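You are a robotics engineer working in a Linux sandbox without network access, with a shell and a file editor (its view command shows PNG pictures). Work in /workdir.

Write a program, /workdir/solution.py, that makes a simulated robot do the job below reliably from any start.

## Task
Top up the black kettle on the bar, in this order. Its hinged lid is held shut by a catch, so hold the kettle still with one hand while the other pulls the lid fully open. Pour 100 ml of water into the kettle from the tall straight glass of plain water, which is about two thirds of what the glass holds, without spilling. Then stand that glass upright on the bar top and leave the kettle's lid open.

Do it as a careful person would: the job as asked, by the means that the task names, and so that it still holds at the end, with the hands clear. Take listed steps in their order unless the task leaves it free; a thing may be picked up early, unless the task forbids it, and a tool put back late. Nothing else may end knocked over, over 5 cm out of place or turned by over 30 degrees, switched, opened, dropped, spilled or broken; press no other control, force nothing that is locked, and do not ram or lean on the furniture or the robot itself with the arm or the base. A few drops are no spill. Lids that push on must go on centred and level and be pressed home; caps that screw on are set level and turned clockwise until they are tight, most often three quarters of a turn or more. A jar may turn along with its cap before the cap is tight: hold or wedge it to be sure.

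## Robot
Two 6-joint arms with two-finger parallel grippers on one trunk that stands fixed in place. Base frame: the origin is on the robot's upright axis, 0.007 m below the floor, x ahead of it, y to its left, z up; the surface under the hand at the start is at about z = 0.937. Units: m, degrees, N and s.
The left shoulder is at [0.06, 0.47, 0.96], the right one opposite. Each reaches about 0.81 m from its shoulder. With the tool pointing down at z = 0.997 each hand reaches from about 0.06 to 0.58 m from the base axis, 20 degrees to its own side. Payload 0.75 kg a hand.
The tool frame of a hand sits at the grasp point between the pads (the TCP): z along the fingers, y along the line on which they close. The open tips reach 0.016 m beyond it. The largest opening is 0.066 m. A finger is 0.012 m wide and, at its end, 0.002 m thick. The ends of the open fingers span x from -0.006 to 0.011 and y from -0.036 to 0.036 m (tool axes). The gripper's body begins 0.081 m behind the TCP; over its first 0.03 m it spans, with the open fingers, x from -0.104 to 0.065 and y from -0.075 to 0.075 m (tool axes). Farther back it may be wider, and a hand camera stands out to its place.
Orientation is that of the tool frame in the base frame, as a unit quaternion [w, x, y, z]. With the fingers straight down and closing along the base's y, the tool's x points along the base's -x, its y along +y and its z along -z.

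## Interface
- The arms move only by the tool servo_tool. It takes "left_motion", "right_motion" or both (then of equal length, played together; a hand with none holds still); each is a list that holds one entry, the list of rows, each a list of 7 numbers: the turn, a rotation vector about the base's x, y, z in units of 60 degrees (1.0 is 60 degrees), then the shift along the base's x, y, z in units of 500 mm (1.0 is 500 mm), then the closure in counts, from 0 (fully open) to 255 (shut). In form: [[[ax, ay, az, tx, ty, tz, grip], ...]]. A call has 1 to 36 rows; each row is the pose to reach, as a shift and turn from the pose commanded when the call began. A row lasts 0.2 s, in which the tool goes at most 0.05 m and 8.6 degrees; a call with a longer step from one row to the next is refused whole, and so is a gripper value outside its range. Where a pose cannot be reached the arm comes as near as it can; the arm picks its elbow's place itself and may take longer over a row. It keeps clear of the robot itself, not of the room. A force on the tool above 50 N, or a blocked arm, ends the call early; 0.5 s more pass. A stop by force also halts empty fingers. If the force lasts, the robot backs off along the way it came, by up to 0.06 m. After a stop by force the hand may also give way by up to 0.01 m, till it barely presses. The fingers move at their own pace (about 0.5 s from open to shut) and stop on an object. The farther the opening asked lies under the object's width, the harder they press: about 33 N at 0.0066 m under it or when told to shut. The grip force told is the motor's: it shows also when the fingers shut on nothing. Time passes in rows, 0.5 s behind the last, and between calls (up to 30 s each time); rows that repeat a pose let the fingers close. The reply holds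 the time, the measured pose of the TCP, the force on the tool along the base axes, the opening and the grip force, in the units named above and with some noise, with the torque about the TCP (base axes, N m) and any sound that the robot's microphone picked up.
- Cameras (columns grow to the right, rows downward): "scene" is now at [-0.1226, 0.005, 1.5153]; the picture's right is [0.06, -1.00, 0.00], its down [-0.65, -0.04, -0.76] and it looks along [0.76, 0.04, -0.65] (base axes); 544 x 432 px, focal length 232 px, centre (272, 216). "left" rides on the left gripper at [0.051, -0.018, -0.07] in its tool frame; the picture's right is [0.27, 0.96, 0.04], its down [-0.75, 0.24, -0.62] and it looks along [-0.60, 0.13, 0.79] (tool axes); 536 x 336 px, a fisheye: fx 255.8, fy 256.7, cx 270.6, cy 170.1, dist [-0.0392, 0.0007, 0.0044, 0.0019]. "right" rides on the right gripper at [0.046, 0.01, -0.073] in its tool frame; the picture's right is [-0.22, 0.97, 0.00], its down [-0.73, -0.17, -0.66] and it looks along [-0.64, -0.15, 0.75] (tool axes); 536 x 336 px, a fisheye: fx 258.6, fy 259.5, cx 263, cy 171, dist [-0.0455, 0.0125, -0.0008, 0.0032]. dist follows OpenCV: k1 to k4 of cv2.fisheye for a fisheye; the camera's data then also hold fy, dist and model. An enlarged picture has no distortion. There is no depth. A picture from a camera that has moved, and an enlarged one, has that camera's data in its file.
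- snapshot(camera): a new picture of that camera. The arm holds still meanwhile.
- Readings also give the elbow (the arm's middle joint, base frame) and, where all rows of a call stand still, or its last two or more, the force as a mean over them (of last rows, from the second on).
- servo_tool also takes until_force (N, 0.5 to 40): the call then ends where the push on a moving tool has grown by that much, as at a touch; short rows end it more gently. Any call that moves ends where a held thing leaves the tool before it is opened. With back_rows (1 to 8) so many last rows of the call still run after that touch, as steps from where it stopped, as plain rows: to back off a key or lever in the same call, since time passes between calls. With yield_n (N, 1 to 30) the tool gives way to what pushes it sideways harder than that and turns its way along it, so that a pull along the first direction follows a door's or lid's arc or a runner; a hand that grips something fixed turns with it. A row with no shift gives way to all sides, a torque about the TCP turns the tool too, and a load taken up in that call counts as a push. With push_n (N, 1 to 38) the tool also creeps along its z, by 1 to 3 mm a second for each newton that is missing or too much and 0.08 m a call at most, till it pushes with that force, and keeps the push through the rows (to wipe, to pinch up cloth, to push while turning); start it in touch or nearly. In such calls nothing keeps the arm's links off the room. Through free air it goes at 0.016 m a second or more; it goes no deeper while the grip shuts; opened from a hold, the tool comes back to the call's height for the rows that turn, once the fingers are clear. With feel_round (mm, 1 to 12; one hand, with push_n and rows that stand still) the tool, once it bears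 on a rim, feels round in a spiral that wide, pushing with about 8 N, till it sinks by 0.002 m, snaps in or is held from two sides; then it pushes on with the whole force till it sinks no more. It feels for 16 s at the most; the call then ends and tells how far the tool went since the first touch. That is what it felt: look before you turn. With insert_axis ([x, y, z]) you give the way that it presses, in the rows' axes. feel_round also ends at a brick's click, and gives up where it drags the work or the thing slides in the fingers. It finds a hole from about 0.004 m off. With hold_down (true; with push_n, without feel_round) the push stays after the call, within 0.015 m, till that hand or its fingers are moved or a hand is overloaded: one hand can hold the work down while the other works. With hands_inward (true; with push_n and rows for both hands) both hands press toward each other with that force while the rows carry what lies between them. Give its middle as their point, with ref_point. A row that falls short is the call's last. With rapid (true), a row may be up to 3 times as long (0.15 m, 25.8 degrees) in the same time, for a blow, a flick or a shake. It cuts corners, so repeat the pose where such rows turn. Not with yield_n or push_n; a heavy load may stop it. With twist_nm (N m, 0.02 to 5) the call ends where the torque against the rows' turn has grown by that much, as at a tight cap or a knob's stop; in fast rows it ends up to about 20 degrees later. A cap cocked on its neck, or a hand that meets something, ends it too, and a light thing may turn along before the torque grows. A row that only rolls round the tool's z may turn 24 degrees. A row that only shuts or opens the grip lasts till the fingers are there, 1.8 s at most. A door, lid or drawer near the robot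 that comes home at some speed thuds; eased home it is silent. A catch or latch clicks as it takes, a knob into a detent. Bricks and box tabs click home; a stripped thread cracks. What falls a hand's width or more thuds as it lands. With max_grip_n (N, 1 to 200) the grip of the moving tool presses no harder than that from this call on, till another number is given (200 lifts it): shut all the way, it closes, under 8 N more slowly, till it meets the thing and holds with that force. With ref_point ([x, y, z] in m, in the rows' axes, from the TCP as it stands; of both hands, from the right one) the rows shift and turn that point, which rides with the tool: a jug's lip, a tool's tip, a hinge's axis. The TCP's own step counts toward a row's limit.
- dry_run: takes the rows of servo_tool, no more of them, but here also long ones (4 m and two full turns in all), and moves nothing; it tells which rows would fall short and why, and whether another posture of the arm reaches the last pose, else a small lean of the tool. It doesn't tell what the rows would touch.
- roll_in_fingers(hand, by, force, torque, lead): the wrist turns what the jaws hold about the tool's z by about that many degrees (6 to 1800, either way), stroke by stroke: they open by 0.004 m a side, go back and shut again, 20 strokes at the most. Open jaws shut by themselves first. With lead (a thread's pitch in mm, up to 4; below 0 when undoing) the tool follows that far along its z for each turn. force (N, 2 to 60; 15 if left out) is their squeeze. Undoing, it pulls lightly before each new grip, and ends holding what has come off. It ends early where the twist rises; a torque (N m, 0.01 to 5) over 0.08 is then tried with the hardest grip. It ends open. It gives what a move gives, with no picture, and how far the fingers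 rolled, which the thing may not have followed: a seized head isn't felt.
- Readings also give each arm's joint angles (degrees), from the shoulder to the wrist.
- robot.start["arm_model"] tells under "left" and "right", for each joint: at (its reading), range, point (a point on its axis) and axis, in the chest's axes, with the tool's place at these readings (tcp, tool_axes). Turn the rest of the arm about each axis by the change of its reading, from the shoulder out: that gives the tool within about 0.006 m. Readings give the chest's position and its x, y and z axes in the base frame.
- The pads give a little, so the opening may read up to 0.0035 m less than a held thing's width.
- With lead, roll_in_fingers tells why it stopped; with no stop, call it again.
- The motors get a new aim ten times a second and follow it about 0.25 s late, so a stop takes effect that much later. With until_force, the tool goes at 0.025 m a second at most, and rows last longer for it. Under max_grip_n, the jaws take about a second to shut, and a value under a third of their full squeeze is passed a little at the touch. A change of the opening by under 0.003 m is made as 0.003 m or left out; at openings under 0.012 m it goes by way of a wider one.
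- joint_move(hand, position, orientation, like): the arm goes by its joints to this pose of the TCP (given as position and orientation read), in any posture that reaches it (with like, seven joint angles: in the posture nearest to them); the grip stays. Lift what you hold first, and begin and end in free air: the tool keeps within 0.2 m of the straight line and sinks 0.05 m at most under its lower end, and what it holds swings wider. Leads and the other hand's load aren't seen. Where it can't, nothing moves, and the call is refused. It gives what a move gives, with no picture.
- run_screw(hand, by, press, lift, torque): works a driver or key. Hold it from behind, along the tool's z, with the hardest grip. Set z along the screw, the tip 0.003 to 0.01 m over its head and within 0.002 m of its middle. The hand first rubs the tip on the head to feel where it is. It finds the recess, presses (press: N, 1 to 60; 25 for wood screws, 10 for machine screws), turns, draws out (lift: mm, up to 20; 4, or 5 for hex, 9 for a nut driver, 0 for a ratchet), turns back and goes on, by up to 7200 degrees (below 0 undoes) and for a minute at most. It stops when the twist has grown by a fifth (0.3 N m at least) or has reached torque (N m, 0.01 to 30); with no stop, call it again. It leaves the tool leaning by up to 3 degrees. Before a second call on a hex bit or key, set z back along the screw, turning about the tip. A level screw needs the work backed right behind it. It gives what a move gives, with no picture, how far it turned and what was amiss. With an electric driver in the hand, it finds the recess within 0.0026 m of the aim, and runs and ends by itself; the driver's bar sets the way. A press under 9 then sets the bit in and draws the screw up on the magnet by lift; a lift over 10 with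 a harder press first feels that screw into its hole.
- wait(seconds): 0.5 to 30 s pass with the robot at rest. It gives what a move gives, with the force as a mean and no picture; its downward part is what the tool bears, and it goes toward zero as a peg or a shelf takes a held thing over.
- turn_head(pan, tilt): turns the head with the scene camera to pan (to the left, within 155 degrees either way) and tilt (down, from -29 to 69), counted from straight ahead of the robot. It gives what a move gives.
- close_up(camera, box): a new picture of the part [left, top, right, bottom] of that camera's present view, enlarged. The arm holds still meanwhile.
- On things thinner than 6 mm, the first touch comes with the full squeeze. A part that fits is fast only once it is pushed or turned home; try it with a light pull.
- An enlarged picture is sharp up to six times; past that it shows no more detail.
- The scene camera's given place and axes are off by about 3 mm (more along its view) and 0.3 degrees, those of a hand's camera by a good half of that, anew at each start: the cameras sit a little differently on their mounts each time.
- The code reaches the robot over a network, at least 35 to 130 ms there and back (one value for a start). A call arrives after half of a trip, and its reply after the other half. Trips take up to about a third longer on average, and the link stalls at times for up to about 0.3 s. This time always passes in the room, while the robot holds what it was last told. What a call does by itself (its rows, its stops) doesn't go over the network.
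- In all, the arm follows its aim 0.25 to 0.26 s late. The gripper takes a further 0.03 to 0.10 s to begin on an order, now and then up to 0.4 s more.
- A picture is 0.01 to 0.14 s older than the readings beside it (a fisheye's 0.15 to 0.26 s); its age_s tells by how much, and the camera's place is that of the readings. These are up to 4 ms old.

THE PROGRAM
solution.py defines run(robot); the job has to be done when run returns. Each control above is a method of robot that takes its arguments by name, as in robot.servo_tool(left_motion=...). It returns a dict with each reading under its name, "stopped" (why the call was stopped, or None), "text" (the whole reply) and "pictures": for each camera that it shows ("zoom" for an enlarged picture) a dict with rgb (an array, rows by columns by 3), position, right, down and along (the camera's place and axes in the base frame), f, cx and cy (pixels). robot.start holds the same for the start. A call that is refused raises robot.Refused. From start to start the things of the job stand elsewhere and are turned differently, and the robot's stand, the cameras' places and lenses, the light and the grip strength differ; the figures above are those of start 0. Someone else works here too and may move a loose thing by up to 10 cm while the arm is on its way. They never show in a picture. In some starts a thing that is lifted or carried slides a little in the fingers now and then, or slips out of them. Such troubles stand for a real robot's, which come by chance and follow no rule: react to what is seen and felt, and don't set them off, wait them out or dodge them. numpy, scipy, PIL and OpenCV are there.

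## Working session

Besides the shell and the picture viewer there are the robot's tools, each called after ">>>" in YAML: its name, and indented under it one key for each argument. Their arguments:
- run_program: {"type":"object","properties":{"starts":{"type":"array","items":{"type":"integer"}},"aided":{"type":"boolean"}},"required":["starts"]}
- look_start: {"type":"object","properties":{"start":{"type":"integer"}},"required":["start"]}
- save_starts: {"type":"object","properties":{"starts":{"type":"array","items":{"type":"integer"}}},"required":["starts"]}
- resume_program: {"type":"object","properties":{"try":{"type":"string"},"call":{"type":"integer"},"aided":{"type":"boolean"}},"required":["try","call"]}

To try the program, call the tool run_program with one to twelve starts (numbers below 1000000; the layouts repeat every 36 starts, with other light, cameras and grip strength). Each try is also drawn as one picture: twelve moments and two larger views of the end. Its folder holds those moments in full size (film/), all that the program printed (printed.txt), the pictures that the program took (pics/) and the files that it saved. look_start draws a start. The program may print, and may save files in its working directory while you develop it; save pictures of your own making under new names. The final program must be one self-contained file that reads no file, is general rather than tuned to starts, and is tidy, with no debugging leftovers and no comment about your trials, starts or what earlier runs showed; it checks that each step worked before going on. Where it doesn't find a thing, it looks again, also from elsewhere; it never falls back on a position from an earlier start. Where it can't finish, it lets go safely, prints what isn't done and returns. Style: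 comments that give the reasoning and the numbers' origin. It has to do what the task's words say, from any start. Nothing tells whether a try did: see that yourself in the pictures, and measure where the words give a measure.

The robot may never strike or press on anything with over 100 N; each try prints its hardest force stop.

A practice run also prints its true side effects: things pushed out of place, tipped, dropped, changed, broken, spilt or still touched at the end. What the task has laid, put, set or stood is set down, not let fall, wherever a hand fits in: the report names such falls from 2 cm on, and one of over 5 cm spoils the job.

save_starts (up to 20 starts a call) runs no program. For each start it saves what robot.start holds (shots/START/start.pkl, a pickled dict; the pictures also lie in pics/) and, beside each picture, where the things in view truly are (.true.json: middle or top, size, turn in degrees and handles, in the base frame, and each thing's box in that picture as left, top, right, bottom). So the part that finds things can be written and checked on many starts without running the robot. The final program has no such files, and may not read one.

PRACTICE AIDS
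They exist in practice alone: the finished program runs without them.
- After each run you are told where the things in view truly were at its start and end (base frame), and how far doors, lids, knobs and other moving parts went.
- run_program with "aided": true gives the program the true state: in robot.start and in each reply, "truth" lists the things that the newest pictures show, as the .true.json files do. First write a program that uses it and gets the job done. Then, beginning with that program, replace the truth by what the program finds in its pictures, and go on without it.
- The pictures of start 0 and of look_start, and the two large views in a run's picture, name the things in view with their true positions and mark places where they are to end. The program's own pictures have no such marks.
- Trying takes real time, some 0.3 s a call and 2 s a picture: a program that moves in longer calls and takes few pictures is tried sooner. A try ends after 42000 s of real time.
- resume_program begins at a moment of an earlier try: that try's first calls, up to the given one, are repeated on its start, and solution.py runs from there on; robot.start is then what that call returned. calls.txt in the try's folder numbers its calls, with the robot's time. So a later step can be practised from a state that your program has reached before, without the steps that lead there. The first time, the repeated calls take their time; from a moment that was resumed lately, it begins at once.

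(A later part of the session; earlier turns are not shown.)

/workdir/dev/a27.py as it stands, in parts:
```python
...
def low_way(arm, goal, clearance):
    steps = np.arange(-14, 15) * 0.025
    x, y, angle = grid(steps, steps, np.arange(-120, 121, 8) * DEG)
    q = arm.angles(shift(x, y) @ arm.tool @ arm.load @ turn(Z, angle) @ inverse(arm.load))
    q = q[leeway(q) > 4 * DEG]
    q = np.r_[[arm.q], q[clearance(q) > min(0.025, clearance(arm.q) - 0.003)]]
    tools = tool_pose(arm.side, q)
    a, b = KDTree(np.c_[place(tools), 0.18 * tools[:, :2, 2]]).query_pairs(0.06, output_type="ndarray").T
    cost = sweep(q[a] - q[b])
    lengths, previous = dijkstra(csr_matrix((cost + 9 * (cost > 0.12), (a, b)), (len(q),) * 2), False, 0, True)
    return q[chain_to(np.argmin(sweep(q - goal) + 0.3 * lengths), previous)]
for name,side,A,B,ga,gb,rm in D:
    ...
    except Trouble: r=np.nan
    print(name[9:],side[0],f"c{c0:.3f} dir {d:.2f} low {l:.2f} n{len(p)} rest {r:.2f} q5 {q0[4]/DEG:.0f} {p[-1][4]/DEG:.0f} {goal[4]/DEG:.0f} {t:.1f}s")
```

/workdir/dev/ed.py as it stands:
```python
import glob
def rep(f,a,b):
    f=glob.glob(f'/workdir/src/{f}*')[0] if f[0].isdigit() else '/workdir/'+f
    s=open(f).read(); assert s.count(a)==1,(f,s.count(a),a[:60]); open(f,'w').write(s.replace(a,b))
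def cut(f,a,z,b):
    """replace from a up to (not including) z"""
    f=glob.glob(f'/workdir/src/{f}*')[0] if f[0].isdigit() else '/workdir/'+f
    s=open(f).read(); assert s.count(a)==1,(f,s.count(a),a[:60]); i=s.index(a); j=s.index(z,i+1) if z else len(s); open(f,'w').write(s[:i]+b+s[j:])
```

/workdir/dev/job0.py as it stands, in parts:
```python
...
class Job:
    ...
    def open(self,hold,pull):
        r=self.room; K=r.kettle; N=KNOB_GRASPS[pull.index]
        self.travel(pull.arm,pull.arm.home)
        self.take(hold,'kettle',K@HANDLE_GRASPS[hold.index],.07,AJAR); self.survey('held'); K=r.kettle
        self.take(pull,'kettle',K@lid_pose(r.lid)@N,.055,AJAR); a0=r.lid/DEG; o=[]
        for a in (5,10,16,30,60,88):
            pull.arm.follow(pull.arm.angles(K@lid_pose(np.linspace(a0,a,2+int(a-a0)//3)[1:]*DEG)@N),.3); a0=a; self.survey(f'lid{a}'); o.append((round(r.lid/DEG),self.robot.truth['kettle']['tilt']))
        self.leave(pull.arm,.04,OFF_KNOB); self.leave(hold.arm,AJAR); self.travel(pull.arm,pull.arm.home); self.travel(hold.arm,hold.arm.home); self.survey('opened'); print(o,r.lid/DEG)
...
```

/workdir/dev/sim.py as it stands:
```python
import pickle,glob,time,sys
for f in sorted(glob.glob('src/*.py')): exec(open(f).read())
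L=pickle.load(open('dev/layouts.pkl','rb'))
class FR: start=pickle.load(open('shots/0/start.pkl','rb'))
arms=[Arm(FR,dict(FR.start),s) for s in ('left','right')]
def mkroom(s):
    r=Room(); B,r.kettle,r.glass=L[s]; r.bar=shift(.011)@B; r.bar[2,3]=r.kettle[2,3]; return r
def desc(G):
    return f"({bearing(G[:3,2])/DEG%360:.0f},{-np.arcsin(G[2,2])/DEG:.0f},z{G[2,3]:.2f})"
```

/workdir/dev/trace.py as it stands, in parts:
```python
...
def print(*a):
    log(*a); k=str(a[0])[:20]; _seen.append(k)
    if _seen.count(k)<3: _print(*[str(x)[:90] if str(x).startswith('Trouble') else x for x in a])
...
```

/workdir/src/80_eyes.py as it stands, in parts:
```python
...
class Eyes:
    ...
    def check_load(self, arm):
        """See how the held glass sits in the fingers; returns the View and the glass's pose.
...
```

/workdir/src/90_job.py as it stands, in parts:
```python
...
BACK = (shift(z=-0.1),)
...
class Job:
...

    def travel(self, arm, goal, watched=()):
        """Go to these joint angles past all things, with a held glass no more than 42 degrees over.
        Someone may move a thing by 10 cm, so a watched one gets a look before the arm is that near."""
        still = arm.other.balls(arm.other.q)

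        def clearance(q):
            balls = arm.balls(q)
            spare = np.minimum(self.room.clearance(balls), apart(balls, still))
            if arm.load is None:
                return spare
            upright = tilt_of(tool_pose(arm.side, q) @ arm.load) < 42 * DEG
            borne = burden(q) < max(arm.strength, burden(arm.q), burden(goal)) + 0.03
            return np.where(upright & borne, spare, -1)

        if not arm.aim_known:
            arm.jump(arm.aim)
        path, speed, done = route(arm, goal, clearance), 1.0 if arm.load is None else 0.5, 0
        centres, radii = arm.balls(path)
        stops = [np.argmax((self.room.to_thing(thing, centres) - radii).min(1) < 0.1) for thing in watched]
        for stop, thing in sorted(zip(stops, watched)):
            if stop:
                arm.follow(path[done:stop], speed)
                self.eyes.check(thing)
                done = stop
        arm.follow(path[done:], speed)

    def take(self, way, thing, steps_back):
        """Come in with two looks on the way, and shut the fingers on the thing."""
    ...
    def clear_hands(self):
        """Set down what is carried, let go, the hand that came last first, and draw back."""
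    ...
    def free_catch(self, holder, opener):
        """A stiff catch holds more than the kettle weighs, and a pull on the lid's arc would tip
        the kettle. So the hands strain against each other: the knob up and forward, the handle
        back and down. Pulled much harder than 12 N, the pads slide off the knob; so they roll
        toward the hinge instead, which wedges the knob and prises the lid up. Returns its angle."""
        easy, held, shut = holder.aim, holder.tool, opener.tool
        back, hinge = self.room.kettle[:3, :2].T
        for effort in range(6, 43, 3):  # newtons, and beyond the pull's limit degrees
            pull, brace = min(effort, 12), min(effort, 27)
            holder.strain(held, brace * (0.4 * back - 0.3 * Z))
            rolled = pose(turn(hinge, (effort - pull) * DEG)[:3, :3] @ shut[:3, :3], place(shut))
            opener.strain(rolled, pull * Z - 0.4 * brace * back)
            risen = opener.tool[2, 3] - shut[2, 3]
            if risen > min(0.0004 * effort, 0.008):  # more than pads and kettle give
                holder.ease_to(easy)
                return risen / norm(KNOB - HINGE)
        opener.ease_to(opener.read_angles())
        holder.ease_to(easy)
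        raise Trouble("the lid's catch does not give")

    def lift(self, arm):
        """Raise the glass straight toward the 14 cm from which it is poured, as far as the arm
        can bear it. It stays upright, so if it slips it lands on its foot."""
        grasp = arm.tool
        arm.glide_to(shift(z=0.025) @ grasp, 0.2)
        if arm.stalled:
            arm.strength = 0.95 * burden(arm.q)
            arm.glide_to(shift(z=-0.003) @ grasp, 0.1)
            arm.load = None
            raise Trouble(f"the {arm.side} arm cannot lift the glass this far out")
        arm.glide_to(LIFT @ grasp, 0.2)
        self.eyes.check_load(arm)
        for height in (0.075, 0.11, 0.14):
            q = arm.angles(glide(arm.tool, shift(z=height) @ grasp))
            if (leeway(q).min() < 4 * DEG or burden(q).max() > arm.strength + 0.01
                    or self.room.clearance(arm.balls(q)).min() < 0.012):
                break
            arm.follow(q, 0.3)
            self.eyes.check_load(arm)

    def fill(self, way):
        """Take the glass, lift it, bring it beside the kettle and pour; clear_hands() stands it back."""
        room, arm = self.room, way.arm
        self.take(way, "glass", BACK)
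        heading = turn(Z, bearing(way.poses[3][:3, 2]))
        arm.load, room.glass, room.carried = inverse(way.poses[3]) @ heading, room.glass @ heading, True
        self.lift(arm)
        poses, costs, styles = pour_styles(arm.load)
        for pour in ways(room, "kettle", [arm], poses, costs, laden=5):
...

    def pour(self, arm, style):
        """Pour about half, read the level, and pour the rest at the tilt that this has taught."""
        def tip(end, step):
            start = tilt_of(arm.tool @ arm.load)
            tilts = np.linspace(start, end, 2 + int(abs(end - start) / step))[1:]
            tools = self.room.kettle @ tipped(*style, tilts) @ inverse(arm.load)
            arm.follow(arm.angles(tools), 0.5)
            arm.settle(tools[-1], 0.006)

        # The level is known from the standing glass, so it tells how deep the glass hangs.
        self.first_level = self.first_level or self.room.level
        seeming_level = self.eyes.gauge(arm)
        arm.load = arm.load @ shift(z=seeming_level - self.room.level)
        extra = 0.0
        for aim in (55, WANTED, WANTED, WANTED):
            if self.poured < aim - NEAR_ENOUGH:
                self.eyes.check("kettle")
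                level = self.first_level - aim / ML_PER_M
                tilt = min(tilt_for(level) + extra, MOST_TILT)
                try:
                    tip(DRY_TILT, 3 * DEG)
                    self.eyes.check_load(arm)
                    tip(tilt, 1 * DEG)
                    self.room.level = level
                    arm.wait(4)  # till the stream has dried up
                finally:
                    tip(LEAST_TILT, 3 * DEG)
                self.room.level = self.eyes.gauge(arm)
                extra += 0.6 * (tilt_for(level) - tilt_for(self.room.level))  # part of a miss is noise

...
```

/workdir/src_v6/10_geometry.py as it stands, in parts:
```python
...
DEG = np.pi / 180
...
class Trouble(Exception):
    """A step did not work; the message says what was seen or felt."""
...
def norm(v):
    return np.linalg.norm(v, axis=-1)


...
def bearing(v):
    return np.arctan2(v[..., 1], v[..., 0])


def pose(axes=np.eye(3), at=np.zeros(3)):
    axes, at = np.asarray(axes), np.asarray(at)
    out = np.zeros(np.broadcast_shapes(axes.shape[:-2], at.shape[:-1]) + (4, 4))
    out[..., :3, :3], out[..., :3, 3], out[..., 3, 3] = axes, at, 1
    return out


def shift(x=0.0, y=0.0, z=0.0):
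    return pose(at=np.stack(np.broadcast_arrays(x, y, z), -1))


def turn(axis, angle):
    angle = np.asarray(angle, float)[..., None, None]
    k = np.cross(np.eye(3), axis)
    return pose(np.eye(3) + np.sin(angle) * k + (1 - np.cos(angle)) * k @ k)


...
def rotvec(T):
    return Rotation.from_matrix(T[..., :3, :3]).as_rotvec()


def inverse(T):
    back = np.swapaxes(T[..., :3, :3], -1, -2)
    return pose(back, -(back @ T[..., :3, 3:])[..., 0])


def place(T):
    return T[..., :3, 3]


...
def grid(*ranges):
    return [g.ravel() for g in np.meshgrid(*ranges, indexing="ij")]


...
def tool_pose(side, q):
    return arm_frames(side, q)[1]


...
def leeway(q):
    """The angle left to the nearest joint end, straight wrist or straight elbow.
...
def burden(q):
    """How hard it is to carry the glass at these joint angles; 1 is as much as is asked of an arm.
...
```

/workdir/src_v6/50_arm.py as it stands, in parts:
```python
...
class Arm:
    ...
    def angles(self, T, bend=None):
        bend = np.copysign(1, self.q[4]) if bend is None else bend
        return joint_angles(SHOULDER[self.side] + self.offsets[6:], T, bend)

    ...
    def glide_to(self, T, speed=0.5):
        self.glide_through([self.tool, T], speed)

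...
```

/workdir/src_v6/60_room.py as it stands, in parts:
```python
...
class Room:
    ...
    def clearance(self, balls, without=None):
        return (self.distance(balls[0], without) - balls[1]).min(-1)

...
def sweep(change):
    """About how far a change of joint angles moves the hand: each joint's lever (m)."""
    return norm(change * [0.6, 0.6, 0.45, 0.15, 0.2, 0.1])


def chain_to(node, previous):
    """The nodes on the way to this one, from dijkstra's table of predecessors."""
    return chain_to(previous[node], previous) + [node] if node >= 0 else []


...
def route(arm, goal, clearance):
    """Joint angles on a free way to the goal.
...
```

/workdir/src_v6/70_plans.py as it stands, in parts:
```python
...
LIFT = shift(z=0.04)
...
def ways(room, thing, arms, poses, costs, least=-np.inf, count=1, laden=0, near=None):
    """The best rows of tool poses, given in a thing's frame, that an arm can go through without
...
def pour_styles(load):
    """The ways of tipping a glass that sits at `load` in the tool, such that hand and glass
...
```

```bash
cd /workdir && python3 - <<'EOF'
s=open('dev/a27.py').read()
s=s.replace("""    tools = tool_pose(arm.side, q)
    a, b = KDTree(np.c_[place(tools), 0.18 * tools[:, :2, 2]]).query_pairs(0.06, output_type="ndarray").T
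""","""    tools = tool_pose(arm.side, np.r_[q,[goal]])
    spots = np.c_[place(tools), 0.18 * tools[:, :2, 2]]
    a, b = KDTree(spots[:-1]).query_pairs(0.06, output_type="ndarray").T
""").replace("np.argmin(sweep(q - goal) + 0.3 * lengths)","np.argmin(norm((spots[:-1]-spots[-1])*[1,1,0,1,1]) + 0.1 * lengths)")
s=s.replace("""{t:.1f}s")""","""left {np.round(place(tool_pose(side,goal))-place(arm.tool),2)} {rotvec(tool_pose(side,goal)@inverse(arm.tool))[2]/DEG:.0f}")""").replace("c{c0:.3f} ","")
open('dev/a27.py','w').write(s)
EOF
python3 dev/a27.py
```

```text
0 l dir 0.09 low 0.06 n3 rest 0.08 q5 57 60 58 left [-0.   -0.01  0.08] -2
12 l dir 0.09 low 0.03 n2 rest 0.10 q5 32 25 22 left [ 0.01 -0.02  0.07] -11
2 l dir 0.18 low 0.08 n3 rest 0.13 q5 28 15 30 left [-0.02 -0.06  0.07] -40
30 l dir 0.25 low 0.11 n4 rest 0.15 q5 33 13 22 left [ 0.03 -0.04  0.07] -28
111 l dir 0.28 low 0.20 n5 rest 0.16 q5 22 14 33 left [-0.01 -0.06  0.07] -40
112 l dir 1.03 low 0.63 n17 rest 0.36 q5 27 12 -55 left [0.08 0.03 0.07] 56
114 l dir 0.09 low 0.02 n2 rest 0.09 q5 27 14 19 left [-0.02 -0.01  0.08] -5
116 l dir 0.19 low 0.06 n3 rest 0.21 q5 23 13 29 left [ 0.   -0.05  0.07] -32
118 l dir 0.34 low 0.29 n8 rest 0.24 q5 25 12 28 left [-0.01 -0.03  0.07] -29
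119 l dir 0.17 low 0.10 n4 rest 0.13 q5 26 16 20 left [ 0.02 -0.04  0.08] -29
121 l dir 0.34 low 0.26 n8 rest 0.09 q5 59 23 23 left [ 0.01 -0.04  0.07] 8
115 l dir 0.19 low 0.06 n3 rest 0.14 q5 27 15 25 left [ 0.01 -0.06  0.08] -31
122 l dir 0.10 low 0.04 n2 rest 0.12 q5 25 21 22 left [-0.02 -0.01  0.08] -2
124 l dir 0.18 low 0.14 n5 rest 0.08 q5 22 48 52 left [-0.02 -0.01  0.08] -8
125 l dir 0.49 low 0.08 n4 rest 0.26 q5 41 14 48 left [ 0.01 -0.07  0.08] -51
127 l dir 0.49 low 0.27 n7 rest 0.37 q5 28 15 54 left [ 0.01 -0.06  0.07] -53
129 l dir 0.35 low 0.16 n5 rest 0.27 q5 33 14 41 left [ 0.05 -0.07  0.08] -41
133 l dir 0.43 low 0.31 n9 rest 0.14 q5 23 13 20 left [ 0.   -0.03  0.08] 2
114 l dir 0.10 low 0.04 n2 rest 0.10 q5 26 22 22 left [-0.   -0.02  0.09] -1
124 l dir 0.61 low 0.64 n19 rest 0.09 q5 23 30 34 left [0.01 0.03 0.08] 7
127 l dir 0.40 low 0.27 n7 rest 0.43 q5 27 16 58 left [ 0.02 -0.07  0.07] -55
2 l dir 0.16 low 0.11 n4 rest 0.12 q5 22 17 22 left [-0.02 -0.01  0.09] -1
134 l dir 0.43 low 0.30 n7 rest 0.34 q5 23 13 49 left [ 0.03 -0.09  0.08] -48
135 l dir 0.40 low 0.08 n4 rest 0.31 q5 41 13 45 left [ 0.04 -0.08  0.08] -45
136 l dir 0.26 low 0.20 n7 rest 0.24 q5 20 14 34 left [ 0.02 -0.06  0.08] -37
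137 l dir 0.20 low 0.07 n3 rest 0.13 q5 41 18 17 left [-0.01 -0.06  0.08] -29
139 l dir 0.28 low 0.23 n7 rest 0.24 q5 26 14 39 left [ 0.03 -0.06  0.08] -40
140 l dir 0.31 low 0.09 n4 rest 0.26 q5 32 16 38 left [ 0.01 -0.07  0.08] -44
142 l dir 0.69 low 0.54 n15 rest 0.12 q5 52 40 38 left [ 0.04 -0.06  0.08] 6
140 l dir 0.57 low 0.50 n14 rest 0.11 q5 59 24 26 left [ 0.03 -0.01  0.08] 5
149 l dir 0.26 low 0.16 n5 rest 0.11 q5 43 18 17 left [ 0.02 -0.04  0.08] -25
153 l dir 0.18 low 0.10 n4 rest 0.12 q5 22 12 22 left [-0.02 -0.06  0.08] -29
159 l dir 0.57 low 0.46 n14 rest 0.24 q5 56 32 39 left [0.02 0.01 0.08] 9
162 l dir 0.24 low 0.17 n6 rest 0.19 q5 24 14 30 left [ 0.03 -0.06  0.09] -35
166 r dir 0.10 low 0.08 n4 rest 0.08 q5 73 84 91 left [-0.02  0.01  0.08] 12
168 r dir 0.27 low 0.18 n6 rest 0.34 q5 25 15 41 left [-0.    0.05  0.08] 42
147 l dir 0.37 low 0.29 n7 rest 0.16 q5 23 15 22 left [ 0.02 -0.05  0.08] -29
151 l dir 0.12 low 0.10 n5 rest 0.13 q5 67 17 21 left [-0.01  0.    0.09] -3
163 l dir 0.38 low 0.27 n7 rest 0.36 q5 28 16 41 left [ 0.03 -0.06  0.08] -42
170 l dir 0.44 low 0.32 n8 rest 0.31 q5 22 13 49 left [ 0.02 -0.07  0.08] -49
```

```bash
cd /workdir && cp -r src src_v7pre && python3 - <<'EOF'
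exec(open('dev/ed.py').read())
cut('90','    def lift(self, arm):','    def pour(self, arm, style):','''    def lift(self, arm):
        """Raise the glass off the bar, and see that it comes along."""
        grasp = arm.tool
        arm.glide_to(shift(z=0.025) @ grasp, 0.2)
        if arm.stalled:
            arm.strength = 0.95 * burden(arm.q)
            arm.glide_to(shift(z=-0.003) @ grasp, 0.1)
            arm.load = None
            raise Trouble(f"the {arm.side} arm cannot lift the glass this far out")
        arm.glide_to(LIFT @ grasp, 0.2)
        self.eyes.check_load(arm)

    def fill(self, way):
        """Take the glass, lift it, bring it beside the kettle and pour; clear_hands() stands it back."""
        room, arm = self.room, way.arm
        self.take(way, "glass", BACK)
        heading = turn(Z, bearing(way.poses[3][:3, 2]))
        arm.load, room.glass, room.carried = inverse(way.poses[3]) @ heading, room.glass @ heading, True
        self.lift(arm)
        poses, costs, styles = pour_styles(arm.load)
        for pour in ways(room, "kettle", [arm], poses, costs, laden=5):
            self.travel(arm, pour.q[0], room.things, level_route)
            self.eyes.check_load(arm)
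            self.travel(arm, pour.q[0], room.things)
            return self.pour(arm, styles[pour.index])
        raise Trouble("the glass cannot be tipped over the kettle as it sits in the hand")

''')
rep('90','def travel(self, arm, goal, watched=()):','def travel(self, arm, goal, watched=(), planner=route):')
rep('90','path, speed, done = route(arm, goal, clearance), 1.0 if arm.load is None else 0.5, 0','path, speed, done = planner(arm, goal, clearance), 1.0 if arm.load is None else 0.4, 0')
rep('90','''            rolled = pose(turn(hinge, (effort - pull) * DEG)[:3, :3] @ shut[:3, :3], place(shut))
''','''            rolled = shut @ turn(Z, np.copysign(effort - pull, shut[:3, 2] @ hinge) * DEG)
''')
s=open('src/60_room.py').read().rstrip('\n')+'''


def level_route(arm, goal, clearance):
    """Joint angles that carry the glass upright and at its present height, as near to the goal as
    there is room. If it slips just over the bar, its foot lands while the fingers are round it."""
    steps = np.arange(-14, 15) * 0.025
    x, y, angle = grid(steps, steps, np.arange(-120, 121, 8) * DEG)
    q = arm.angles(shift(x, y) @ arm.tool @ arm.load @ turn(Z, angle) @ inverse(arm.load))
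    q = q[leeway(q) > 4 * DEG]
    q = np.r_[[arm.q], q[clearance(q) > min(0.025, clearance(arm.q) - 0.003)]]
    tools = tool_pose(arm.side, np.r_[q, [goal]])
    *spots, target = np.c_[tools[:, :2, 3], 0.18 * tools[:, :2, 2]]  # 8 degrees count as 2.5 cm
    a, b = KDTree(spots).query_pairs(0.06, output_type="ndarray").T
    costs = np.where(sweep(q[a] - q[b]) < 0.12, sweep(q[a] - q[b]), np.inf)  # or the wrist flips
    lengths, previous = dijkstra(csr_matrix((costs, (a, b)), (len(q),) * 2), False, 0, True)
    return q[chain_to(np.argmin(norm(spots - target) + 0.2 * lengths), previous)]


'''
open('src/60_room.py','w').write(s)
EOF
tail -c 200 src/50_arm.py | cat -A | tail -4; cat dev/e2.py; cat dev/s.sh; sed -n '/^def fit(/,/^def strongest/p' src/20_vision.py; grep -n -A6 "^def strongest" src/20_vision.py; grep -n -A12 "^def fit_in_depth" src/*.py
```

```text
        self.offsets += gain @ np.r_[place(miss), rotvec(miss)]$
        self.doubt -= gain @ H @ self.doubt$
$
$
"""e2.py run: resume program from both-hands grasp of the first opening; prints call number"""
import pickle,sys,glob,re,numpy as np
D={}
for run in sys.argv[1:]:
    M=pickle.load(open(f'runs/{run}/moves.pkl','rb')); aim={}; cl={}
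    for side,q,aims,load,c,F in M:
        aim[side]=aims[-1].tolist(); cl[side]=c
        if cl.get('left')==255 and cl.get('right')==255: break
    L=open(f'runs/{run}/log.txt').read().split('CATCH')[0]
    t=re.findall(r'#\d+ \w t(\S+)',L)[-3]; call=[l.split()[0] for l in open(f'runs/{run}/calls.txt') if l.split()[1]==t]
    off={s:(np.r_[np.array(a.split(),float)*np.pi/180,np.array(b.split(),float)/1e3]).tolist() for s,a,b in re.findall(r'True (\w+) \[(.*?)\] \[(.*?)\]',L)}
    i=int(re.findall(r'P(\d+) aim',L)[-1]); r=pickle.load(open(f'runs/{run}/pics.pkl','rb'))[i]['room']
    h,p=map(int,re.findall(r'OPEN.*\((\d+),(\d+),z',L)[-1])
    D[run]=(q.tolist(),aim,off,{k:r[k].tolist() for k in('bar','kettle','glass','kettle_home')},side,h,p); print(run,call)
s=''.join(open(f).read() for f in sorted(glob.glob('src/*.py'))+['dev/spy.py','dev/trace.py'])
s+=f'''
def run(robot):
    global S,J
    S=Spy(_Start(robot)); J=Job(S)
    q,aim,off,r,side,h,p=min({D}.values(),key=lambda d:norm(J.arms[d[4]=='right'].read_angles()-d[0]))
    for a in J.arms: a.aim=np.array(aim[a.side]); a.closure=255; a.offsets=np.array(off[a.side])
    for k in r: setattr(J.room,k,np.array(r[k]))
    opener,holder=J.arms[::1 if side=='left' else -1]; J.take=lambda *a:0
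    G=[aimed(KNOB,h,p)@shift(z=-.002)]*4
    try: J.open_lid(Way(0,holder,0,0,G,0),Way(0,opener,0,0,G,0)); J.engaged=[(holder,AJAR,BACK),(opener,AJAR,OFF_KNOB)]; J.clear_hands()
    except Trouble as e: print(e)
    _print(*[l.strip()[6:] if l[0]=='C' else l[-14:].strip() for l in open('log.txt') if l.startswith(('CATCH','SWING'))],sep=' | ')
'''
open('solution.py','w').write(s)
#!/bin/sh
# short log of a run
grep -v '^  #' runs/$1/log.txt | grep -v 'aim kettle \[0.[6-9].*True\|check \[0.[5-9]\|rec kettle \[0.[6-9]\|guess kettle\|rec glass \[0.[7-9]\|TRUTH  K' | cut -c1-${2:-110}
def fit(view, shape, guess, freedom, tries=900):
    """The best Fit near the guess: random poses, bred from coarse to fine, then polished."""
    rng, outline = np.random.default_rng(0), view.visible(shape, guess, 9)
    if len(outline) < 12:
        return Fit(guess, 0.0, 0.0)
    states = 1.25 * rng.normal(size=(tries, len(freedom)))
    for scale, spread in ((4, 0.4), (2.5, 0.2), (1.8, 0)):
        marks = view.match(outline, guess @ twist(states @ freedom), scale)
        best = states[np.argsort(-marks)[:tries // 20]]
        states = np.r_[best, rng.normal(np.repeat(best, 11, axis=0), spread)]
    return strongest(polish(view, shape, guess, freedom, state) for state in (0.0, *best[[0, 3, 9]]))


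def freedoms(shifts, turns, about=np.zeros(3)):
    """Rows for fit(): shifts (m) along and turns (degrees) round the shape's axes at a point."""
    spins = np.diag(np.broadcast_to(turns, 3)) * DEG
    rows = np.r_[np.c_[np.diag(np.broadcast_to(shifts, 3)), np.zeros((3, 3))],
                 np.c_[np.cross(about, spins), spins]]
    return rows[rows.any(1)]


191:def strongest(fits):
192-    return max(fits, key=lambda found: found.support)
193-
194-
195-def polish(view, shape, guess, freedom, state=0.0):
196-    state = refine(view, shape, guess, freedom, state + np.zeros(len(freedom)), (3, 2, 1.4, 1))
197-    return judged(view, shape, guess @ twist(state @ freedom))
src/65_find.py:61:def fit_in_depth(view, shape, found):
src/65_find.py-62-    """Glints run just inside the kettle's edges and can hold an outline that is too small. So
src/65_find.py-63-    try it nearer and farther too, and change over for an eighth more support."""
src/65_find.py-64-    nearer = unit(view.eye - carry(found.pose, HINGE))
src/65_find.py-65-    rival = strongest(fit(view, shape, pose(at=step * nearer) @ found.pose, freedoms(0.003, 2, HINGE))
src/65_find.py-66-                      for step in (-0.016, -0.008, 0, 0.008, 0.016))
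src/65_find.py-67-    return rival if rival.support > 1.12 * found.support else found
src/65_find.py-68-
src/65_find.py-69-
src/65_find.py-70-def read_level(view, T, expected):
src/65_find.py-71-    """The water's height on the axis of a glass at pose T. Things behind the glass draw edges
src/65_find.py-72-    too, so a height 1 cm from the expected one has to fit better by 0.04."""
src/65_find.py-73-    return max(np.arange(GLASS_FLOOR + 0.005, 0.1, 0.0003),
```

```bash
cd /workdir && cat dev/a26.py; grep -n -B1 -A14 "aim_at" dev/trace.py | head -50; grep -n -A12 "^def judged" src/20_vision.py; grep -n "^Fit" src/20_vision.py; du -sh runs; df -h /workdir | tail -1
```

```text
import sys; sys.argv=sys.argv[:1]; __name__='x'; exec(open('dev/v.py').read())
P=load('068_start200')
for i in (8,10,19,28,55):
    p=P[i]; v,sh,r=mk(p); T=r.kettle; side=p['side']; tool=P[i-1]['tools'][side=='right']
    a=Arm.__new__(Arm); a.side=side; a.offsets=np.zeros(9); q=[joint_angles(SHOULDER[side],tool,b) for b in(1,-1)]; q=min(q,key=lambda q:abs(q[3])) if 0 else q[0]
    a.read_angles=lambda:q; a.doubt=np.diag(np.r_[np.array([0.9,0.3,0.3,2.2,2,2.4])*DEG,[0.003]*3]**2); fr=a.freedom(T); out=[]
    for w,n in((.8,900),(1.6,900),(1.6,4000),(2.5,900),(2.5,4000),(3.5,4000),(2.5,12000)):
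        t=time.time(); f=fit(v,sh,T,w*fr,n); out.append(f'{w}/{n}: {f.mark:.2f} {f.support:.0f} {time.time()-t:.1f}s')
    print(i,*out,sep=' | ')
25-_wrap(Eyes,'guesses',lambda r,e,v,th:_keep('guess '+th,8,''),lambda *a:_last.clear())
26:_wrap(Eyes,'aim_at',lambda r,e,a,th:_keep('aim '+th,2 if th=='glass' else 7,f'{r} {a.side} {fm(a.offsets[:6]/DEG)} {fm(a.offsets[6:]*1e3)} '+(_err(th) if th=='glass' else ''),side=a.side))
27-def _guard(name,fn):
28-    f=getattr(Eyes,name)
29-    def g(*a):
30-        _last.clear(); r=None
31-        try: r=f(*a); return r
32-        finally: fn(r,*a)
33-    setattr(Eyes,name,g)
34-_guard('check',lambda r,e,th:_keep('check' if th=='kettle' else 'check glass',1,_err(th)+(f' sh{e.share_shown(e.scene,th,getattr(e.room,th)):.2f}' if getattr(e.room,th) is not None else '')+(f' d{1e3*norm(place(_last[-1][0].pose)-place(_last[-1][2])):.0f}' if _last else '')))
35-_guard('held_kettle',lambda r,e,a:_keep('follow',1,_err('kettle')+f'/{tilt_of(r)/DEG:.1f}',side=a.side))
36-def _g(r,e,a):
37-    f,v,g,fr=_last[-7]; D=inverse(g)@a.tool@a.load; _last[:]=[(x[0]._replace(support=float(np.allclose(x[0].pose,a.tool@a.load))),*x[1:]) for x in _last]; G=a.tool@a.load; t=S.truth.get('tall glass',{})
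38-    _keep('gauge',7,f"slip {fm((carry(D,GRIP_HEIGHT*Z)-GRIP_HEIGHT*Z)*1e3)} {fm(rotvec(D)/DEG)} tilt {np.arccos(min(1,G[2,2]))/DEG:.1f}/{t.get('tilt')} "+(fm((carry(G,.075*Z)-t['centre'])*1e3,0) if t else '')+f' burden {burden(a.q):.2f}',side=a.side)
39-_guard('check_load',_g)
40-_hl=[]
184:def judged(view, shape, T, scale=1.0, fewest=30):
185-    """A pose with its mean evidence, and the sum beyond the 0.25 that bare stone gives."""
186-    outline = view.visible(shape, T, 3.5)
187-    mark = float(view.match(outline, T, scale)) if len(outline) >= fewest else 0.0
188-    return Fit(T, mark, (mark - 0.25) * len(outline))
189-
190-
191-def strongest(fits):
192-    return max(fits, key=lambda found: found.support)
193-
194-
195-def polish(view, shape, guess, freedom, state=0.0):
196-    state = refine(view, shape, guess, freedom, state + np.zeros(len(freedom)), (3, 2, 1.4, 1))
6:Fit = namedtuple("Fit", "pose mark support")
5.2G	runs
/dev/vda        252G  6.8G   75G   9% /
```

```bash
cd /workdir && python3 dev/e2.py 068_start168 043_start162 039_start122 040_start127 041_start134 041_start142
```

```text
068_start168 ['45']
043_start162 ['70']
039_start122 ['30']
040_start127 ['54']
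041_start134 ['69']
041_start142 ['64']
```

>>> resume_program:
  try: "068_start168"
  call: 45
  aided: true

```text
start 168: the program ran to its end; ended at 148 s after 44 calls; force stops 0; side effects: kettle lid is still touched; kettle is still touched; picture: runs/069_start168/film.png
truly, at the start (base frame, m): kettle middle [0.436, -0.07, 1.033], turned 174.0 degrees; kettle lid middle [0.464, -0.073, 1.134], turned to -0.0 degrees (shut 0.0, open 82.0); tall glass middle [0.59, -0.056, 1.01], turned 146.0 degrees; right bar cupboard drawer middle [0.531, -0.4, 0.782], slid to 0.0 (shut 0.0, open 0.455)
truly, at the end (base frame, m): kettle middle [0.435, -0.071, 1.033], turned 175.0 degrees; kettle lid middle [0.463, -0.074, 1.134], turned to -0.0 degrees (shut 0.0, open 82.0); tall glass middle [0.59, -0.056, 1.01], turned 146.0 degrees; kettle switch middle [0.42, 0.027, 0.957], turned to 0.0 degrees (shut 0.0, open 14.0); top left bar cupboard drawer middle [0.556, 0.199, 0.782], slid to 0.0 (shut 0.0, open 0.455); mixing glass middle [0.852, -0.108, 1.01], turned -150.0 degrees; right bar cupboard drawer middle [0.531, -0.4, 0.782], slid to 0.0 (shut 0.0, open 0.455)
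truly, parts that move: kettle lid turns from 0 (shut) to 82 (open) degrees: -0 at the start, -0 to 0.1 on the way, -0 at the end; right bar cupboard drawer slides from 0 (shut) to 455 (open) mm: 0 at the start, 0 to 0 on the way, 0 at the end; kettle switch turns from 0 (shut) to 14 (open) degrees: -0 at the start, -0 to -0 on the way, 0 at the end; top left bar cupboard drawer slides from 0 (shut) to 455 (open) mm: 0 at the start, 0 to 0 on the way, 0 at the end
the lid's catch does not give
6 -1 14 0 0.1 | 9 0 26 0 0.1 | 12 0 34 0 0.1 | 15 0 18 0 0.1 | 18 1 28 0 0.1 | 21 1 22 0 0.1 | 24 2 29 0 0.1 | 27 2 30 0 0.1 | 30 3 27 0 0.1 | 33 3 21 0 0.1 | 36 4 27 0 0.0 | 39 4 20 0 0.1 | 42 4 33 0 0.1
```

>>> resume_program:
  try: "043_start162"
  call: 70
  aided: true

```text
start 162: the program ran to its end; ended at 203 s after 44 calls; force stops 0; side effects: kettle was pushed out of place; kettle lid is still touched; kettle is still touched; picture: runs/070_start162/film.png
truly, at the start (base frame, m): kettle middle [0.573, -0.18, 1.022], turned -77.0 degrees; kettle lid middle [0.567, -0.153, 1.123], turned to -0.0 degrees (shut 0.0, open 82.0); tall glass middle [0.693, 0.313, 0.999], turned -83.0 degrees; bar top top [0.781, 0.019, 0.924], turned -96.0 degrees; kettle switch middle [0.484, -0.225, 0.946], turned to -0.0 degrees (shut 0.0, open 14.0); light switch rocker middle [0.573, -0.724, 1.287], turned to 7.0 degrees (shut -7.0, open 7.0)
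truly, at the end (base frame, m): kettle middle [0.479, -0.103, 1.022], turned -167.0 degrees; kettle lid middle [0.506, -0.097, 1.123], turned to -0.0 degrees (shut 0.0, open 82.0); tall glass middle [0.693, 0.313, 0.999], turned -83.0 degrees; bar top top [0.781, 0.019, 0.924], turned -96.0 degrees; kettle switch middle [0.433, -0.015, 0.946], turned to 0.0 degrees (shut 0.0, open 14.0); right bar cupboard drawer middle [0.625, -0.267, 0.772], slid to 0.0 (shut 0.0, open 0.455)
truly, parts that move: kettle lid turns from 0 (shut) to 82 (open) degrees: -0 at the start, -0 to 0.1 on the way, -0 at the end; kettle switch turns from 0 (shut) to 14 (open) degrees: -0 at the start, -0 to -0 on the way, 0 at the end; light switch rocker turns from -7 (shut) to 7 (open) degrees: 7 at the start, 7 to 7 on the way, 7 at the end; gift box lid turns from 0 (shut) to 170 (open) degrees: -0 at the start, -0 to -0 on the way, -0 at the end; right bar cupboard drawer slides from 0 (shut) to 455 (open) mm: 0 at the start, 0 to 0 on the way, 0 at the end; top left bar cupboard drawer slides from 0 (shut) to 455 (open) mm: 0 at the start, 0 to 0 on the way, 0 at the end
the lid's catch does not give
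6 0 20 0 0.1 | 9 1 23 0 0.1 | 12 1 37 0 0.1 | 15 2 28 0 0.1 | 18 2 18 0 0.1 | 21 3 17 0 0.1 | 24 4 21 0 0.1 | 27 4 18 0 0.1 | 30 4 29 0 0.1 | 33 5 27 0 0.1 | 36 5 16 0 0.1 | 39 5 15 0 0.1 | 42 5 15 0 0.1
```

```bash
cd /workdir; grep -n -A8 "CATCH" dev/trace.py | head -14; grep -n -i "knob" src/30_kettle.py; for d in runs/04[1-9]_* runs/05*_* runs/06[0-8]_*; do [ -f $d/log.txt ] && grep -q CATCH $d/log.txt && echo -n "${d:5}:$(awk '/CATCH/{l=$2;c=1;next} !/^  #/{if(c){printf " %s",l;c=0}} END{if(c)printf " %s",l}' $d/log.txt) | "; done | sed 's/_start/_/g'
```

```text
65:        log('CATCH',L['effort'],round((a.tool[2,3]-L['shut'][2,3])*1e3),round(norm(a.reading('contact_force'))),*([S.truth['kettle']['tilt'],S.truth['kettle lid']['now']] if S.truth else []))
66-_wrap(Arm,'strain',_fo)
67-_wrap(Job,'fill',None,lambda j,w:(OUT.append('P'+w.arm.side[0]),_lv.append(j.room.level),log('FILL',w.arm.side,desc(w.poses[3]),round(w.merit,2))))
68-_wrap(Job,'pour',None,lambda j,a,st:log('POUR',fm(st[:2]/DEG,0),st[2]))
69-def _w(r,a,sec):
70-    if sec>=3:
71-        G=a.tool@a.load
72-        if S.truth: S.zoom(carry(G,.12*Z),4)
73-        log('TIPPED',round(np.arccos(G[2,2])/DEG,1),'lip',fm(carry(inverse(J.room.kettle)@G,.15*Z)*1e3,0))
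8:KNOB_SIDE = [(0.0055, 0.208), (0.0055, 0.2185), (0.0055, 0.2195), (0.0118, 0.2195),
17:KNOB = np.array([-0.0126, 0, 0.223])
43:def to_knob(p):
44:    return to_corner(norm((p - KNOB)[..., :2]) - 0.011, np.abs(p[..., 2] - KNOB[2]) - 0.003)
54:    return np.min([to_body(p), to_handle(p), to_lid(on_lid), to_knob(on_lid)], 0)
65:    lid, knob = lathe(rounded(LID, 44), 160), lathe(rounded(KNOB_SIDE, 30), 40) + KNOB[0] * X
67:    return [with_normals(surface) for surface in (body, handle, lid, knob)], rim
84:        dome, knob = (silhouette(surface, lid_eye) for surface in KETTLE_SURFACES[2:])
86:        top = np.r_[dome[dome[:, 0] > LID_FRONT], knob, curve_outline(front, lid_eye, STEP)]
041_134: 6 9 12 15 18 21 24 27 | 041_135: 6 9 12 15 18 21 | 041_136: 6 9 12 | 041_137: 6 9 12 15 18 | 041_139: 6 9 | 041_140: 6 9 12 15 18 6 9 | 041_142: 6 9 12 15 18 21 24 27 30 | 042_140: 6 9 12 | 042_149: 6 9 | 042_153: 6 9 12 15 | 042_159: 6 9 12 15 | 042_162: 6 9 12 15 6 9 12 6 9 12 6 9 12 6 9 12 15 18 6 | 042_166: 6 9 | 042_168: 6 9 12 15 | 043_162: 6 9 12 15 6 | 044_162: 6 9 12 15 18 21 24 | 045_162: 6 9 | 046_162: 6 9 12 15 18 21 24 27 30 33 | 047_127: 6 9 | 048_134: 6 9 12 15 18 | 049_122: 6 9 12 15 18 21 | 050_142: 6 9 12 15 | 051_122: 6 9 12 15 18 21 | 052_162: 6 9 12 15 18 21 24 27 30 33 | 053_147: 6 9 | 053_151: 6 9 12 15 18 | 053_163: 6 9 | 053_170: 6 9 12 15 18 | 054_147: 6 9 | 054_163: 6 9 | 054_170: 6 9 12 15 | 054_26: 6 9 12 15 | 055_147: 6 9 | 055_163: 6 9 | 055_170: 6 9 12 15 | 055_30: 6 9 12 15 | 068_168: 6 9 12 15 18 21 24 27 30 33 36 39 42 6 9 12 15 18 21 24 27 30 33 36 39 42 6 9 12 15 18 21 24 27 30 33 36 39 42 6 9 12 15 18 21 24 27 30 33 36 39 42 6 9 12 15 18 21 24 27 30 33 36 39 42 6 9 12 15 18 21 24 27 30 33 36 39 42 6 9 12 15 18 21 24 27 30 33 36 39 42 6 9 12 15 18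 21 24 27 30 33 36 39 42 6 9 12 15 18 21 24 27 30 33 36 39 42 6 9 12 15 18 21 24 27 30 33 36 39 42 6 9 12 15 18 21 24 27 30 33 36 39 42 6 9 12 15 18 21 24 27 30 33 36 39 42 6 9 12 15 18 21 24 27 30 33 36 39 42 6 9 12 15 18 21 24 27 30 33 36 39 42 | 068_200: 6 9 12 15 6 9 12 15 | 068_201: 6 9 12 | 068_202: 6 9 | 
```

```bash
cd /workdir && python3 - <<'EOF'
exec(open('dev/ed.py').read())
rep('90','''        for effort in range(6, 43, 3):  # newtons, and beyond the pull's limit degrees
            pull, brace = min(effort, 12), min(effort, 27)
''','''        for effort in range(6, 52, 3):  # newtons, and beyond the pull's limit degrees
            roll, brace = np.clip(effort - 12, 0, 21), min(effort, 27)
            pull = effort - roll
''')
rep('90','np.copysign(effort - pull, shut','np.copysign(roll, shut')
EOF
python3 dev/e2.py 068_start168 043_start162 039_start122 040_start127 041_start134 041_start142 >/dev/null
```

```text
(no output)
```

>>> resume_program:
  try: "068_start168"
  call: 45
  aided: true

```text
start 168: the program ran to its end; ended at 150 s after 47 calls; force stops 1, the hardest at 50 N; side effects: kettle lid is still touched; kettle is still touched; picture: runs/071_start168/film.png
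truly, at the start (base frame, m): kettle middle [0.436, -0.07, 1.033], turned 174.0 degrees; kettle lid middle [0.464, -0.073, 1.134], turned to -0.0 degrees (shut 0.0, open 82.0); tall glass middle [0.59, -0.056, 1.01], turned 146.0 degrees; right bar cupboard drawer middle [0.531, -0.4, 0.782], slid to 0.0 (shut 0.0, open 0.455)
truly, at the end (base frame, m): kettle middle [0.436, -0.071, 1.033], turned 175.0 degrees; kettle lid middle [0.464, -0.074, 1.134], turned to 0.0 degrees (shut 0.0, open 82.0); tall glass middle [0.59, -0.056, 1.01], turned 146.0 degrees; kettle switch middle [0.421, 0.028, 0.957], turned to 0.0 degrees (shut 0.0, open 14.0); top left bar cupboard drawer middle [0.556, 0.199, 0.782], slid to 0.0 (shut 0.0, open 0.455); mixing glass middle [0.852, -0.108, 1.01], turned -150.0 degrees; right bar cupboard drawer middle [0.531, -0.4, 0.782], slid to 0.0 (shut 0.0, open 0.455)
truly, parts that move: kettle lid turns from 0 (shut) to 82 (open) degrees: -0 at the start, -0 to 0.1 on the way, 0 at the end; right bar cupboard drawer slides from 0 (shut) to 455 (open) mm: 0 at the start, 0 to 0 on the way, 0 at the end; kettle switch turns from 0 (shut) to 14 (open) degrees: 0 at the start, 0 to 0 on the way, 0 at the end; top left bar cupboard drawer slides from 0 (shut) to 455 (open) mm: 0 at the start, 0 to 0 on the way, 0 at the end
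stopped in row 4 (right hand): the force on the tool passed its limit at 50 N (the readings are from after the stop); the commanded pose is now the measured one
6 0 15 0 0.1 | 9 0 28 0 0.1 | 12 0 35 0 0.1 | 15 1 25 0 0.1 | 18 1 17 0 0.1 | 21 2 21 0 0.1 | 24 2 32 0 0.1 | 27 2 30 0 0.1 | 30 3 21 0 0.1 | 33 4 18 0 0.1 | 36 3 33 0 0.1 | 39 3 21 0 0.1 | 42 3 28 0 0.1 | 45 3 36 0 0.1
```

>>> resume_program:
  try: "043_start162"
  call: 70
  aided: true

```text
start 162: the program ran to its end; ended at 203 s after 44 calls; force stops 1, the hardest at 50 N; side effects: kettle was pushed out of place; kettle lid is still touched; kettle is still touched; picture: runs/072_start162/film.png
truly, at the start (base frame, m): kettle middle [0.573, -0.18, 1.022], turned -77.0 degrees; kettle lid middle [0.567, -0.153, 1.123], turned to -0.0 degrees (shut 0.0, open 82.0); tall glass middle [0.693, 0.313, 0.999], turned -83.0 degrees; bar top top [0.781, 0.019, 0.924], turned -96.0 degrees; kettle switch middle [0.484, -0.225, 0.946], turned to -0.0 degrees (shut 0.0, open 14.0); light switch rocker middle [0.573, -0.724, 1.287], turned to 7.0 degrees (shut -7.0, open 7.0)
truly, at the end (base frame, m): kettle middle [0.48, -0.104, 1.023], turned -167.0 degrees; kettle lid middle [0.507, -0.098, 1.123], turned to 0.0 degrees (shut 0.0, open 82.0); tall glass middle [0.693, 0.313, 0.999], turned -83.0 degrees; bar top top [0.781, 0.019, 0.924], turned -96.0 degrees; kettle switch middle [0.435, -0.014, 0.947], turned to 0.0 degrees (shut 0.0, open 14.0); right bar cupboard drawer middle [0.625, -0.267, 0.772], slid to 0.0 (shut 0.0, open 0.455)
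truly, parts that move: kettle lid turns from 0 (shut) to 82 (open) degrees: -0 at the start, -0 to 0.1 on the way, 0 at the end; kettle switch turns from 0 (shut) to 14 (open) degrees: -0 at the start, -0 to -0 on the way, 0 at the end; light switch rocker turns from -7 (shut) to 7 (open) degrees: 7 at the start, 7 to 7 on the way, 7 at the end; right bar cupboard drawer slides from 0 (shut) to 455 (open) mm: 0 at the start, 0 to 0 on the way, 0 at the end
stopped in row 4 (right hand): the force on the tool passed its limit at 50 N (the readings are from after the stop); the commanded pose is now the measured one
6 1 12 0 0.1 | 9 1 20 0 0.1 | 12 2 38 0 0.1 | 15 2 28 1 0.1 | 18 3 19 0 0.1 | 21 3 24 0 0.1 | 24 4 21 0 0.1 | 27 4 25 0 0.1 | 30 5 33 0 0.1 | 33 4 20 0 0.1 | 36 5 39 0 0.1 | 39 5 44 0 0.1 | 42 5 29 0 0.1
```

```bash
cd /workdir && grep -n -A10 "def _play\|Arm,'play'" dev/trace.py | head -24; grep '^  #' runs/071_start168/log.txt | cut -c1-170 | sed -n '2~2p' | head -16; grep OPEN runs/068_start168/log.txt | head -2;  grep OPEN runs/042_start168/log.txt runs/043_start162/log.txt | head -3
```

```text
47:_wrap(Arm,'play',_pl)
48-def desc(G): return f"({bearing(G[:3,2])/DEG%360:.0f},{-np.arcsin(G[2,2])/DEG:.0f},z{G[2,3]:.2f})"
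49-_goal=[]
50-def _lead(j,w,th,b):
51-    if w:
52-        D=w.poses[-3]@inverse(w.poses[3]); _goal[:]=[(th,getattr(j.room,th)@D)]; log('LEAD',th,w.arm.side,desc(w.poses[3]),round(w.merit,2),_d(D))
53-        OUT.append(f'{w.arm.side[0]}{bearing(D[:3,0])/DEG:.0f}' if th=='kettle' else 'G'+w.arm.side[0])
54-_wrap(Job,'lead',None,_lead)
55-def _sv(r,j):
56-    if _goal: th,T=_goal.pop(); log('SLID err',_d(inverse(T)@getattr(j.room,th)))
57-_wrap(Job,'survey',_sv)
  #2 r t109.7 [0.480 -0.079 1.148] F [-8 -0 -13] gap 0.0224 32.7  
  #4 r t112.5 [0.480 -0.079 1.148] F [-20 -4 -20] gap 0.0224 32.9  
  #7 r t115.5 [0.480 -0.079 1.149] F [-24 -4 -26] gap 0.0224 33.0  
  #10 r t118.4 [0.480 -0.079 1.149] F [-15 1 -19] gap 0.0228 33.8  
  #13 r t121.3 [0.480 -0.079 1.150] F [-7 5 -14] gap 0.0224 33.3  
  #16 r t124.2 [0.480 -0.079 1.150] F [-7 7 -19] gap 0.0224 32.1  
  #19 r t127.1 [0.479 -0.078 1.150] F [-20 3 -24] gap 0.0221 31.3  
  #22 r t130.0 [0.479 -0.078 1.151] F [-19 5 -22] gap 0.0221 30.6  
  #25 r t132.9 [0.479 -0.078 1.151] F [-9 10 -16] gap 0.0218 29.7  
  #28 r t135.8 [0.479 -0.078 1.152] F [4 16 -9] gap 0.0218 29.1  
  #31 r t138.7 [0.479 -0.078 1.152] F [-19 5 -27] gap 0.0214 29.1  
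  #34 r t141.7 [0.479 -0.078 1.152] F [0 12 -17] gap 0.0214 29.0  
  #37 r t144.6 [0.479 -0.078 1.152] F [-10 8 -25] gap 0.0214 29.0  
  #40 r t147.4 [0.479 -0.078 1.152] F [-19 4 -30] gap 0.0214 29.4  
  #43 r t150.3 [0.478 -0.078 1.152] F [12 6 7] gap 0.0214 29.2 stopped in row 4 (right hand): the force on the tool passed its limit at 50 N (the reading {'stopped in row
OPEN left (180,12,z0.08) 1.04 (282,22,z0.23) 0.88
OPEN left (180,12,z0.08) 1.04 (264,22,z0.23) 0.89
runs/042_start168/log.txt:OPEN left (180,12,z0.08) 1.04 (282,22,z0.23) 0.88
runs/043_start162/log.txt:OPEN left (140,12,z0.08) 0.98 (240,22,z0.23) 0.92
runs/043_start162/log.txt:OPEN left (140,12,z0.08) 0.98 (240,22,z0.23) 0.92
```

```bash
cd /workdir && cat > dev/a28.py <<'EOF'
import pickle,sys,numpy as np
np.set_printoptions(precision=1,suppress=True,linewidth=150)
for run in sys.argv[2:]:
    M=pickle.load(open(f'runs/{run}/moves.pkl','rb')); q0=None; cl={}; n=0
    for side,q,aims,load,c,F in M:
        cl[side]=c
        if side[0]==sys.argv[1] and c==255 and len(aims)==4:
            if q0 is None: q0=q; print(run,np.degrees(q))
            print('q',np.degrees(q-q0),'aim',np.degrees(aims[-1]-q0),np.round(F)); n+=1
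            if n>14: break
EOF
python3 dev/a28.py r 071_start168 042_start168; sed -n 41,46p dev/trace.py | cut -c1-250
```

```text
def _rl(r,v,T,e):
    if J.room.carried: _hl.append(r); PICS[-1]['level']=r; log(f'LEVEL {r*1e3:.1f} expected {e*1e3:.1f}')
_wrap(globals(),'read_level',_rl)
MOVES=[]
def _pl(r,a,aims,**k):
    if len(aims): MOVES.append((a.side,a.read_angles(),np.array(aims[-8:]),a.load is not None,a.closure,a.reading('contact_force')))Traceback (most recent call last):
  File "/workdir/dev/a28.py", line 4, in <module>
    M=pickle.load(open(f'runs/{run}/moves.pkl','rb')); q0=None; cl={}; n=0
                  ~~~~^^^^^^^^^^^^^^^^^^^^^^^^^^^^^^
FileNotFoundError: [Errno 2] No such file or directory: 'runs/071_start168/moves.pkl'
```

```bash
cd /workdir && python3 dev/a28.py r 068_start168 042_start168
```

```text
068_start168 [ 25.5  29.   53.2  61.9  78.4 -72.4]
q [0. 0. 0. 0. 0. 0.] aim [-0.8 -3.6 -1.4  1.1 -0.6 -0.4] [ -6.   0. -12.]
q [ 0.   0.1 -0.1 -0.1  0.1  0. ] aim [-1.1 -3.8 -1.7  1.4 -0.7 -0.3] [-16.  -1. -19.]
q [ 0.   0.1 -0.4 -0.4  0.3  0. ] aim [-1.4 -4.1 -2.1  1.6 -0.8 -0.3] [-22.  -3. -25.]
q [ 0.1 -0.6  0.8 -0.4 -0.8 -2. ] aim [-1.5 -4.7  0.2  0.7 -2.1 -2.9] [24. 16.  1.]
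q [ 0.3 -1.4  2.  -0.8 -2.1 -4.9] aim [-1.5 -5.4  1.3 -0.5 -3.5 -5.5] [18. 15.  0.]
q [ 0.6 -2.3  2.9 -2.  -3.3 -7.2] aim [-1.6 -6.3  2.5 -1.4 -4.9 -8.1] [20. 17.  1.]
q [  0.8  -3.3   4.5  -2.   -4.7 -10.1] aim [ -1.6  -7.1   3.7  -1.4  -6.5 -10.8] [12. 15. -2.]
q [  1.2  -4.2   5.4  -3.1  -6.  -12.9] aim [ -1.7  -8.1   4.9  -3.   -8.  -13.4] [15. 19.  0.]
q [  1.5  -5.2   6.7  -3.9  -7.4 -15.1] aim [ -1.4  -9.    6.2  -3.6  -9.6 -16.1] [15. 18.  1.]
q [  1.7  -6.1   8.1  -4.2  -9.  -17.8] aim [ -1.1  -9.9   7.5  -4.2 -11.2 -18.8] [13. 19. -0.]
q [  2.1  -7.2   9.4  -5.1 -10.9 -21. ] aim [ -0.8 -10.9   8.8  -4.7 -12.9 -21.5] [12. 17.  0.]
q [  2.4  -8.   10.8  -5.2 -12.4 -23.8] aim [ -0.5 -12.   10.1  -4.8 -14.6 -24.3] [11. 17. -2.]
q [  2.7  -9.1  12.3  -5.8 -14.2 -26.5] aim [ -0.2 -12.8  11.4  -5.5 -16.3 -27.1] [12. 18.  0.]
q [  2.6  -9.1  12.3  -5.4 -14.1 -26.9] aim [  2.7  -9.1  12.3  -5.8 -14.2 -26.5] [10.  3. 13.]
q [   3.2  -10.9   17.3 -183.4 -130.6  183.5] aim [   2.4  -14.5   15.9 -182.2 -129.7  183.3] [-16.  -3. -18.]
042_start168 [ 25.4  29.   53.3  62.   78.3 -73.2]
q [0. 0. 0. 0. 0. 0.] aim [-0.8 -3.6 -1.8  1.  -0.7 -0.6] [ -8.  -2. -12.]
q [ 0.1 -0.1 -0.4 -0.8  0.1 -0.1] aim [-1.1 -4.  -2.3  1.1 -0.8 -0.8] [  2.   5. -10.]
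q [ 0.1 -0.1 -0.5 -0.9  0.2 -0.6] aim [-1.5 -4.4 -2.7  1.2 -1.  -1.1] [ -4.   4. -13.]
q [ 0.2 -0.  -1.6 -0.8  0.4 -1.5] aim [-1.8 -4.7 -3.2  1.4 -1.1 -1.3] [-21.  -2. -23.]
q [   6.    -4.9   34.9   23.1 -101.6   -0.7] aim [   6.1   -8.5   33.6   22.4 -101.8   -0.4] [  1.   0. -14.]
q [   6.2   -5.    34.7   23.2 -101.    -0.7] aim [   6.2   -8.6   33.5   22.7 -101.4   -0.8] [  0.   2. -12.]
```

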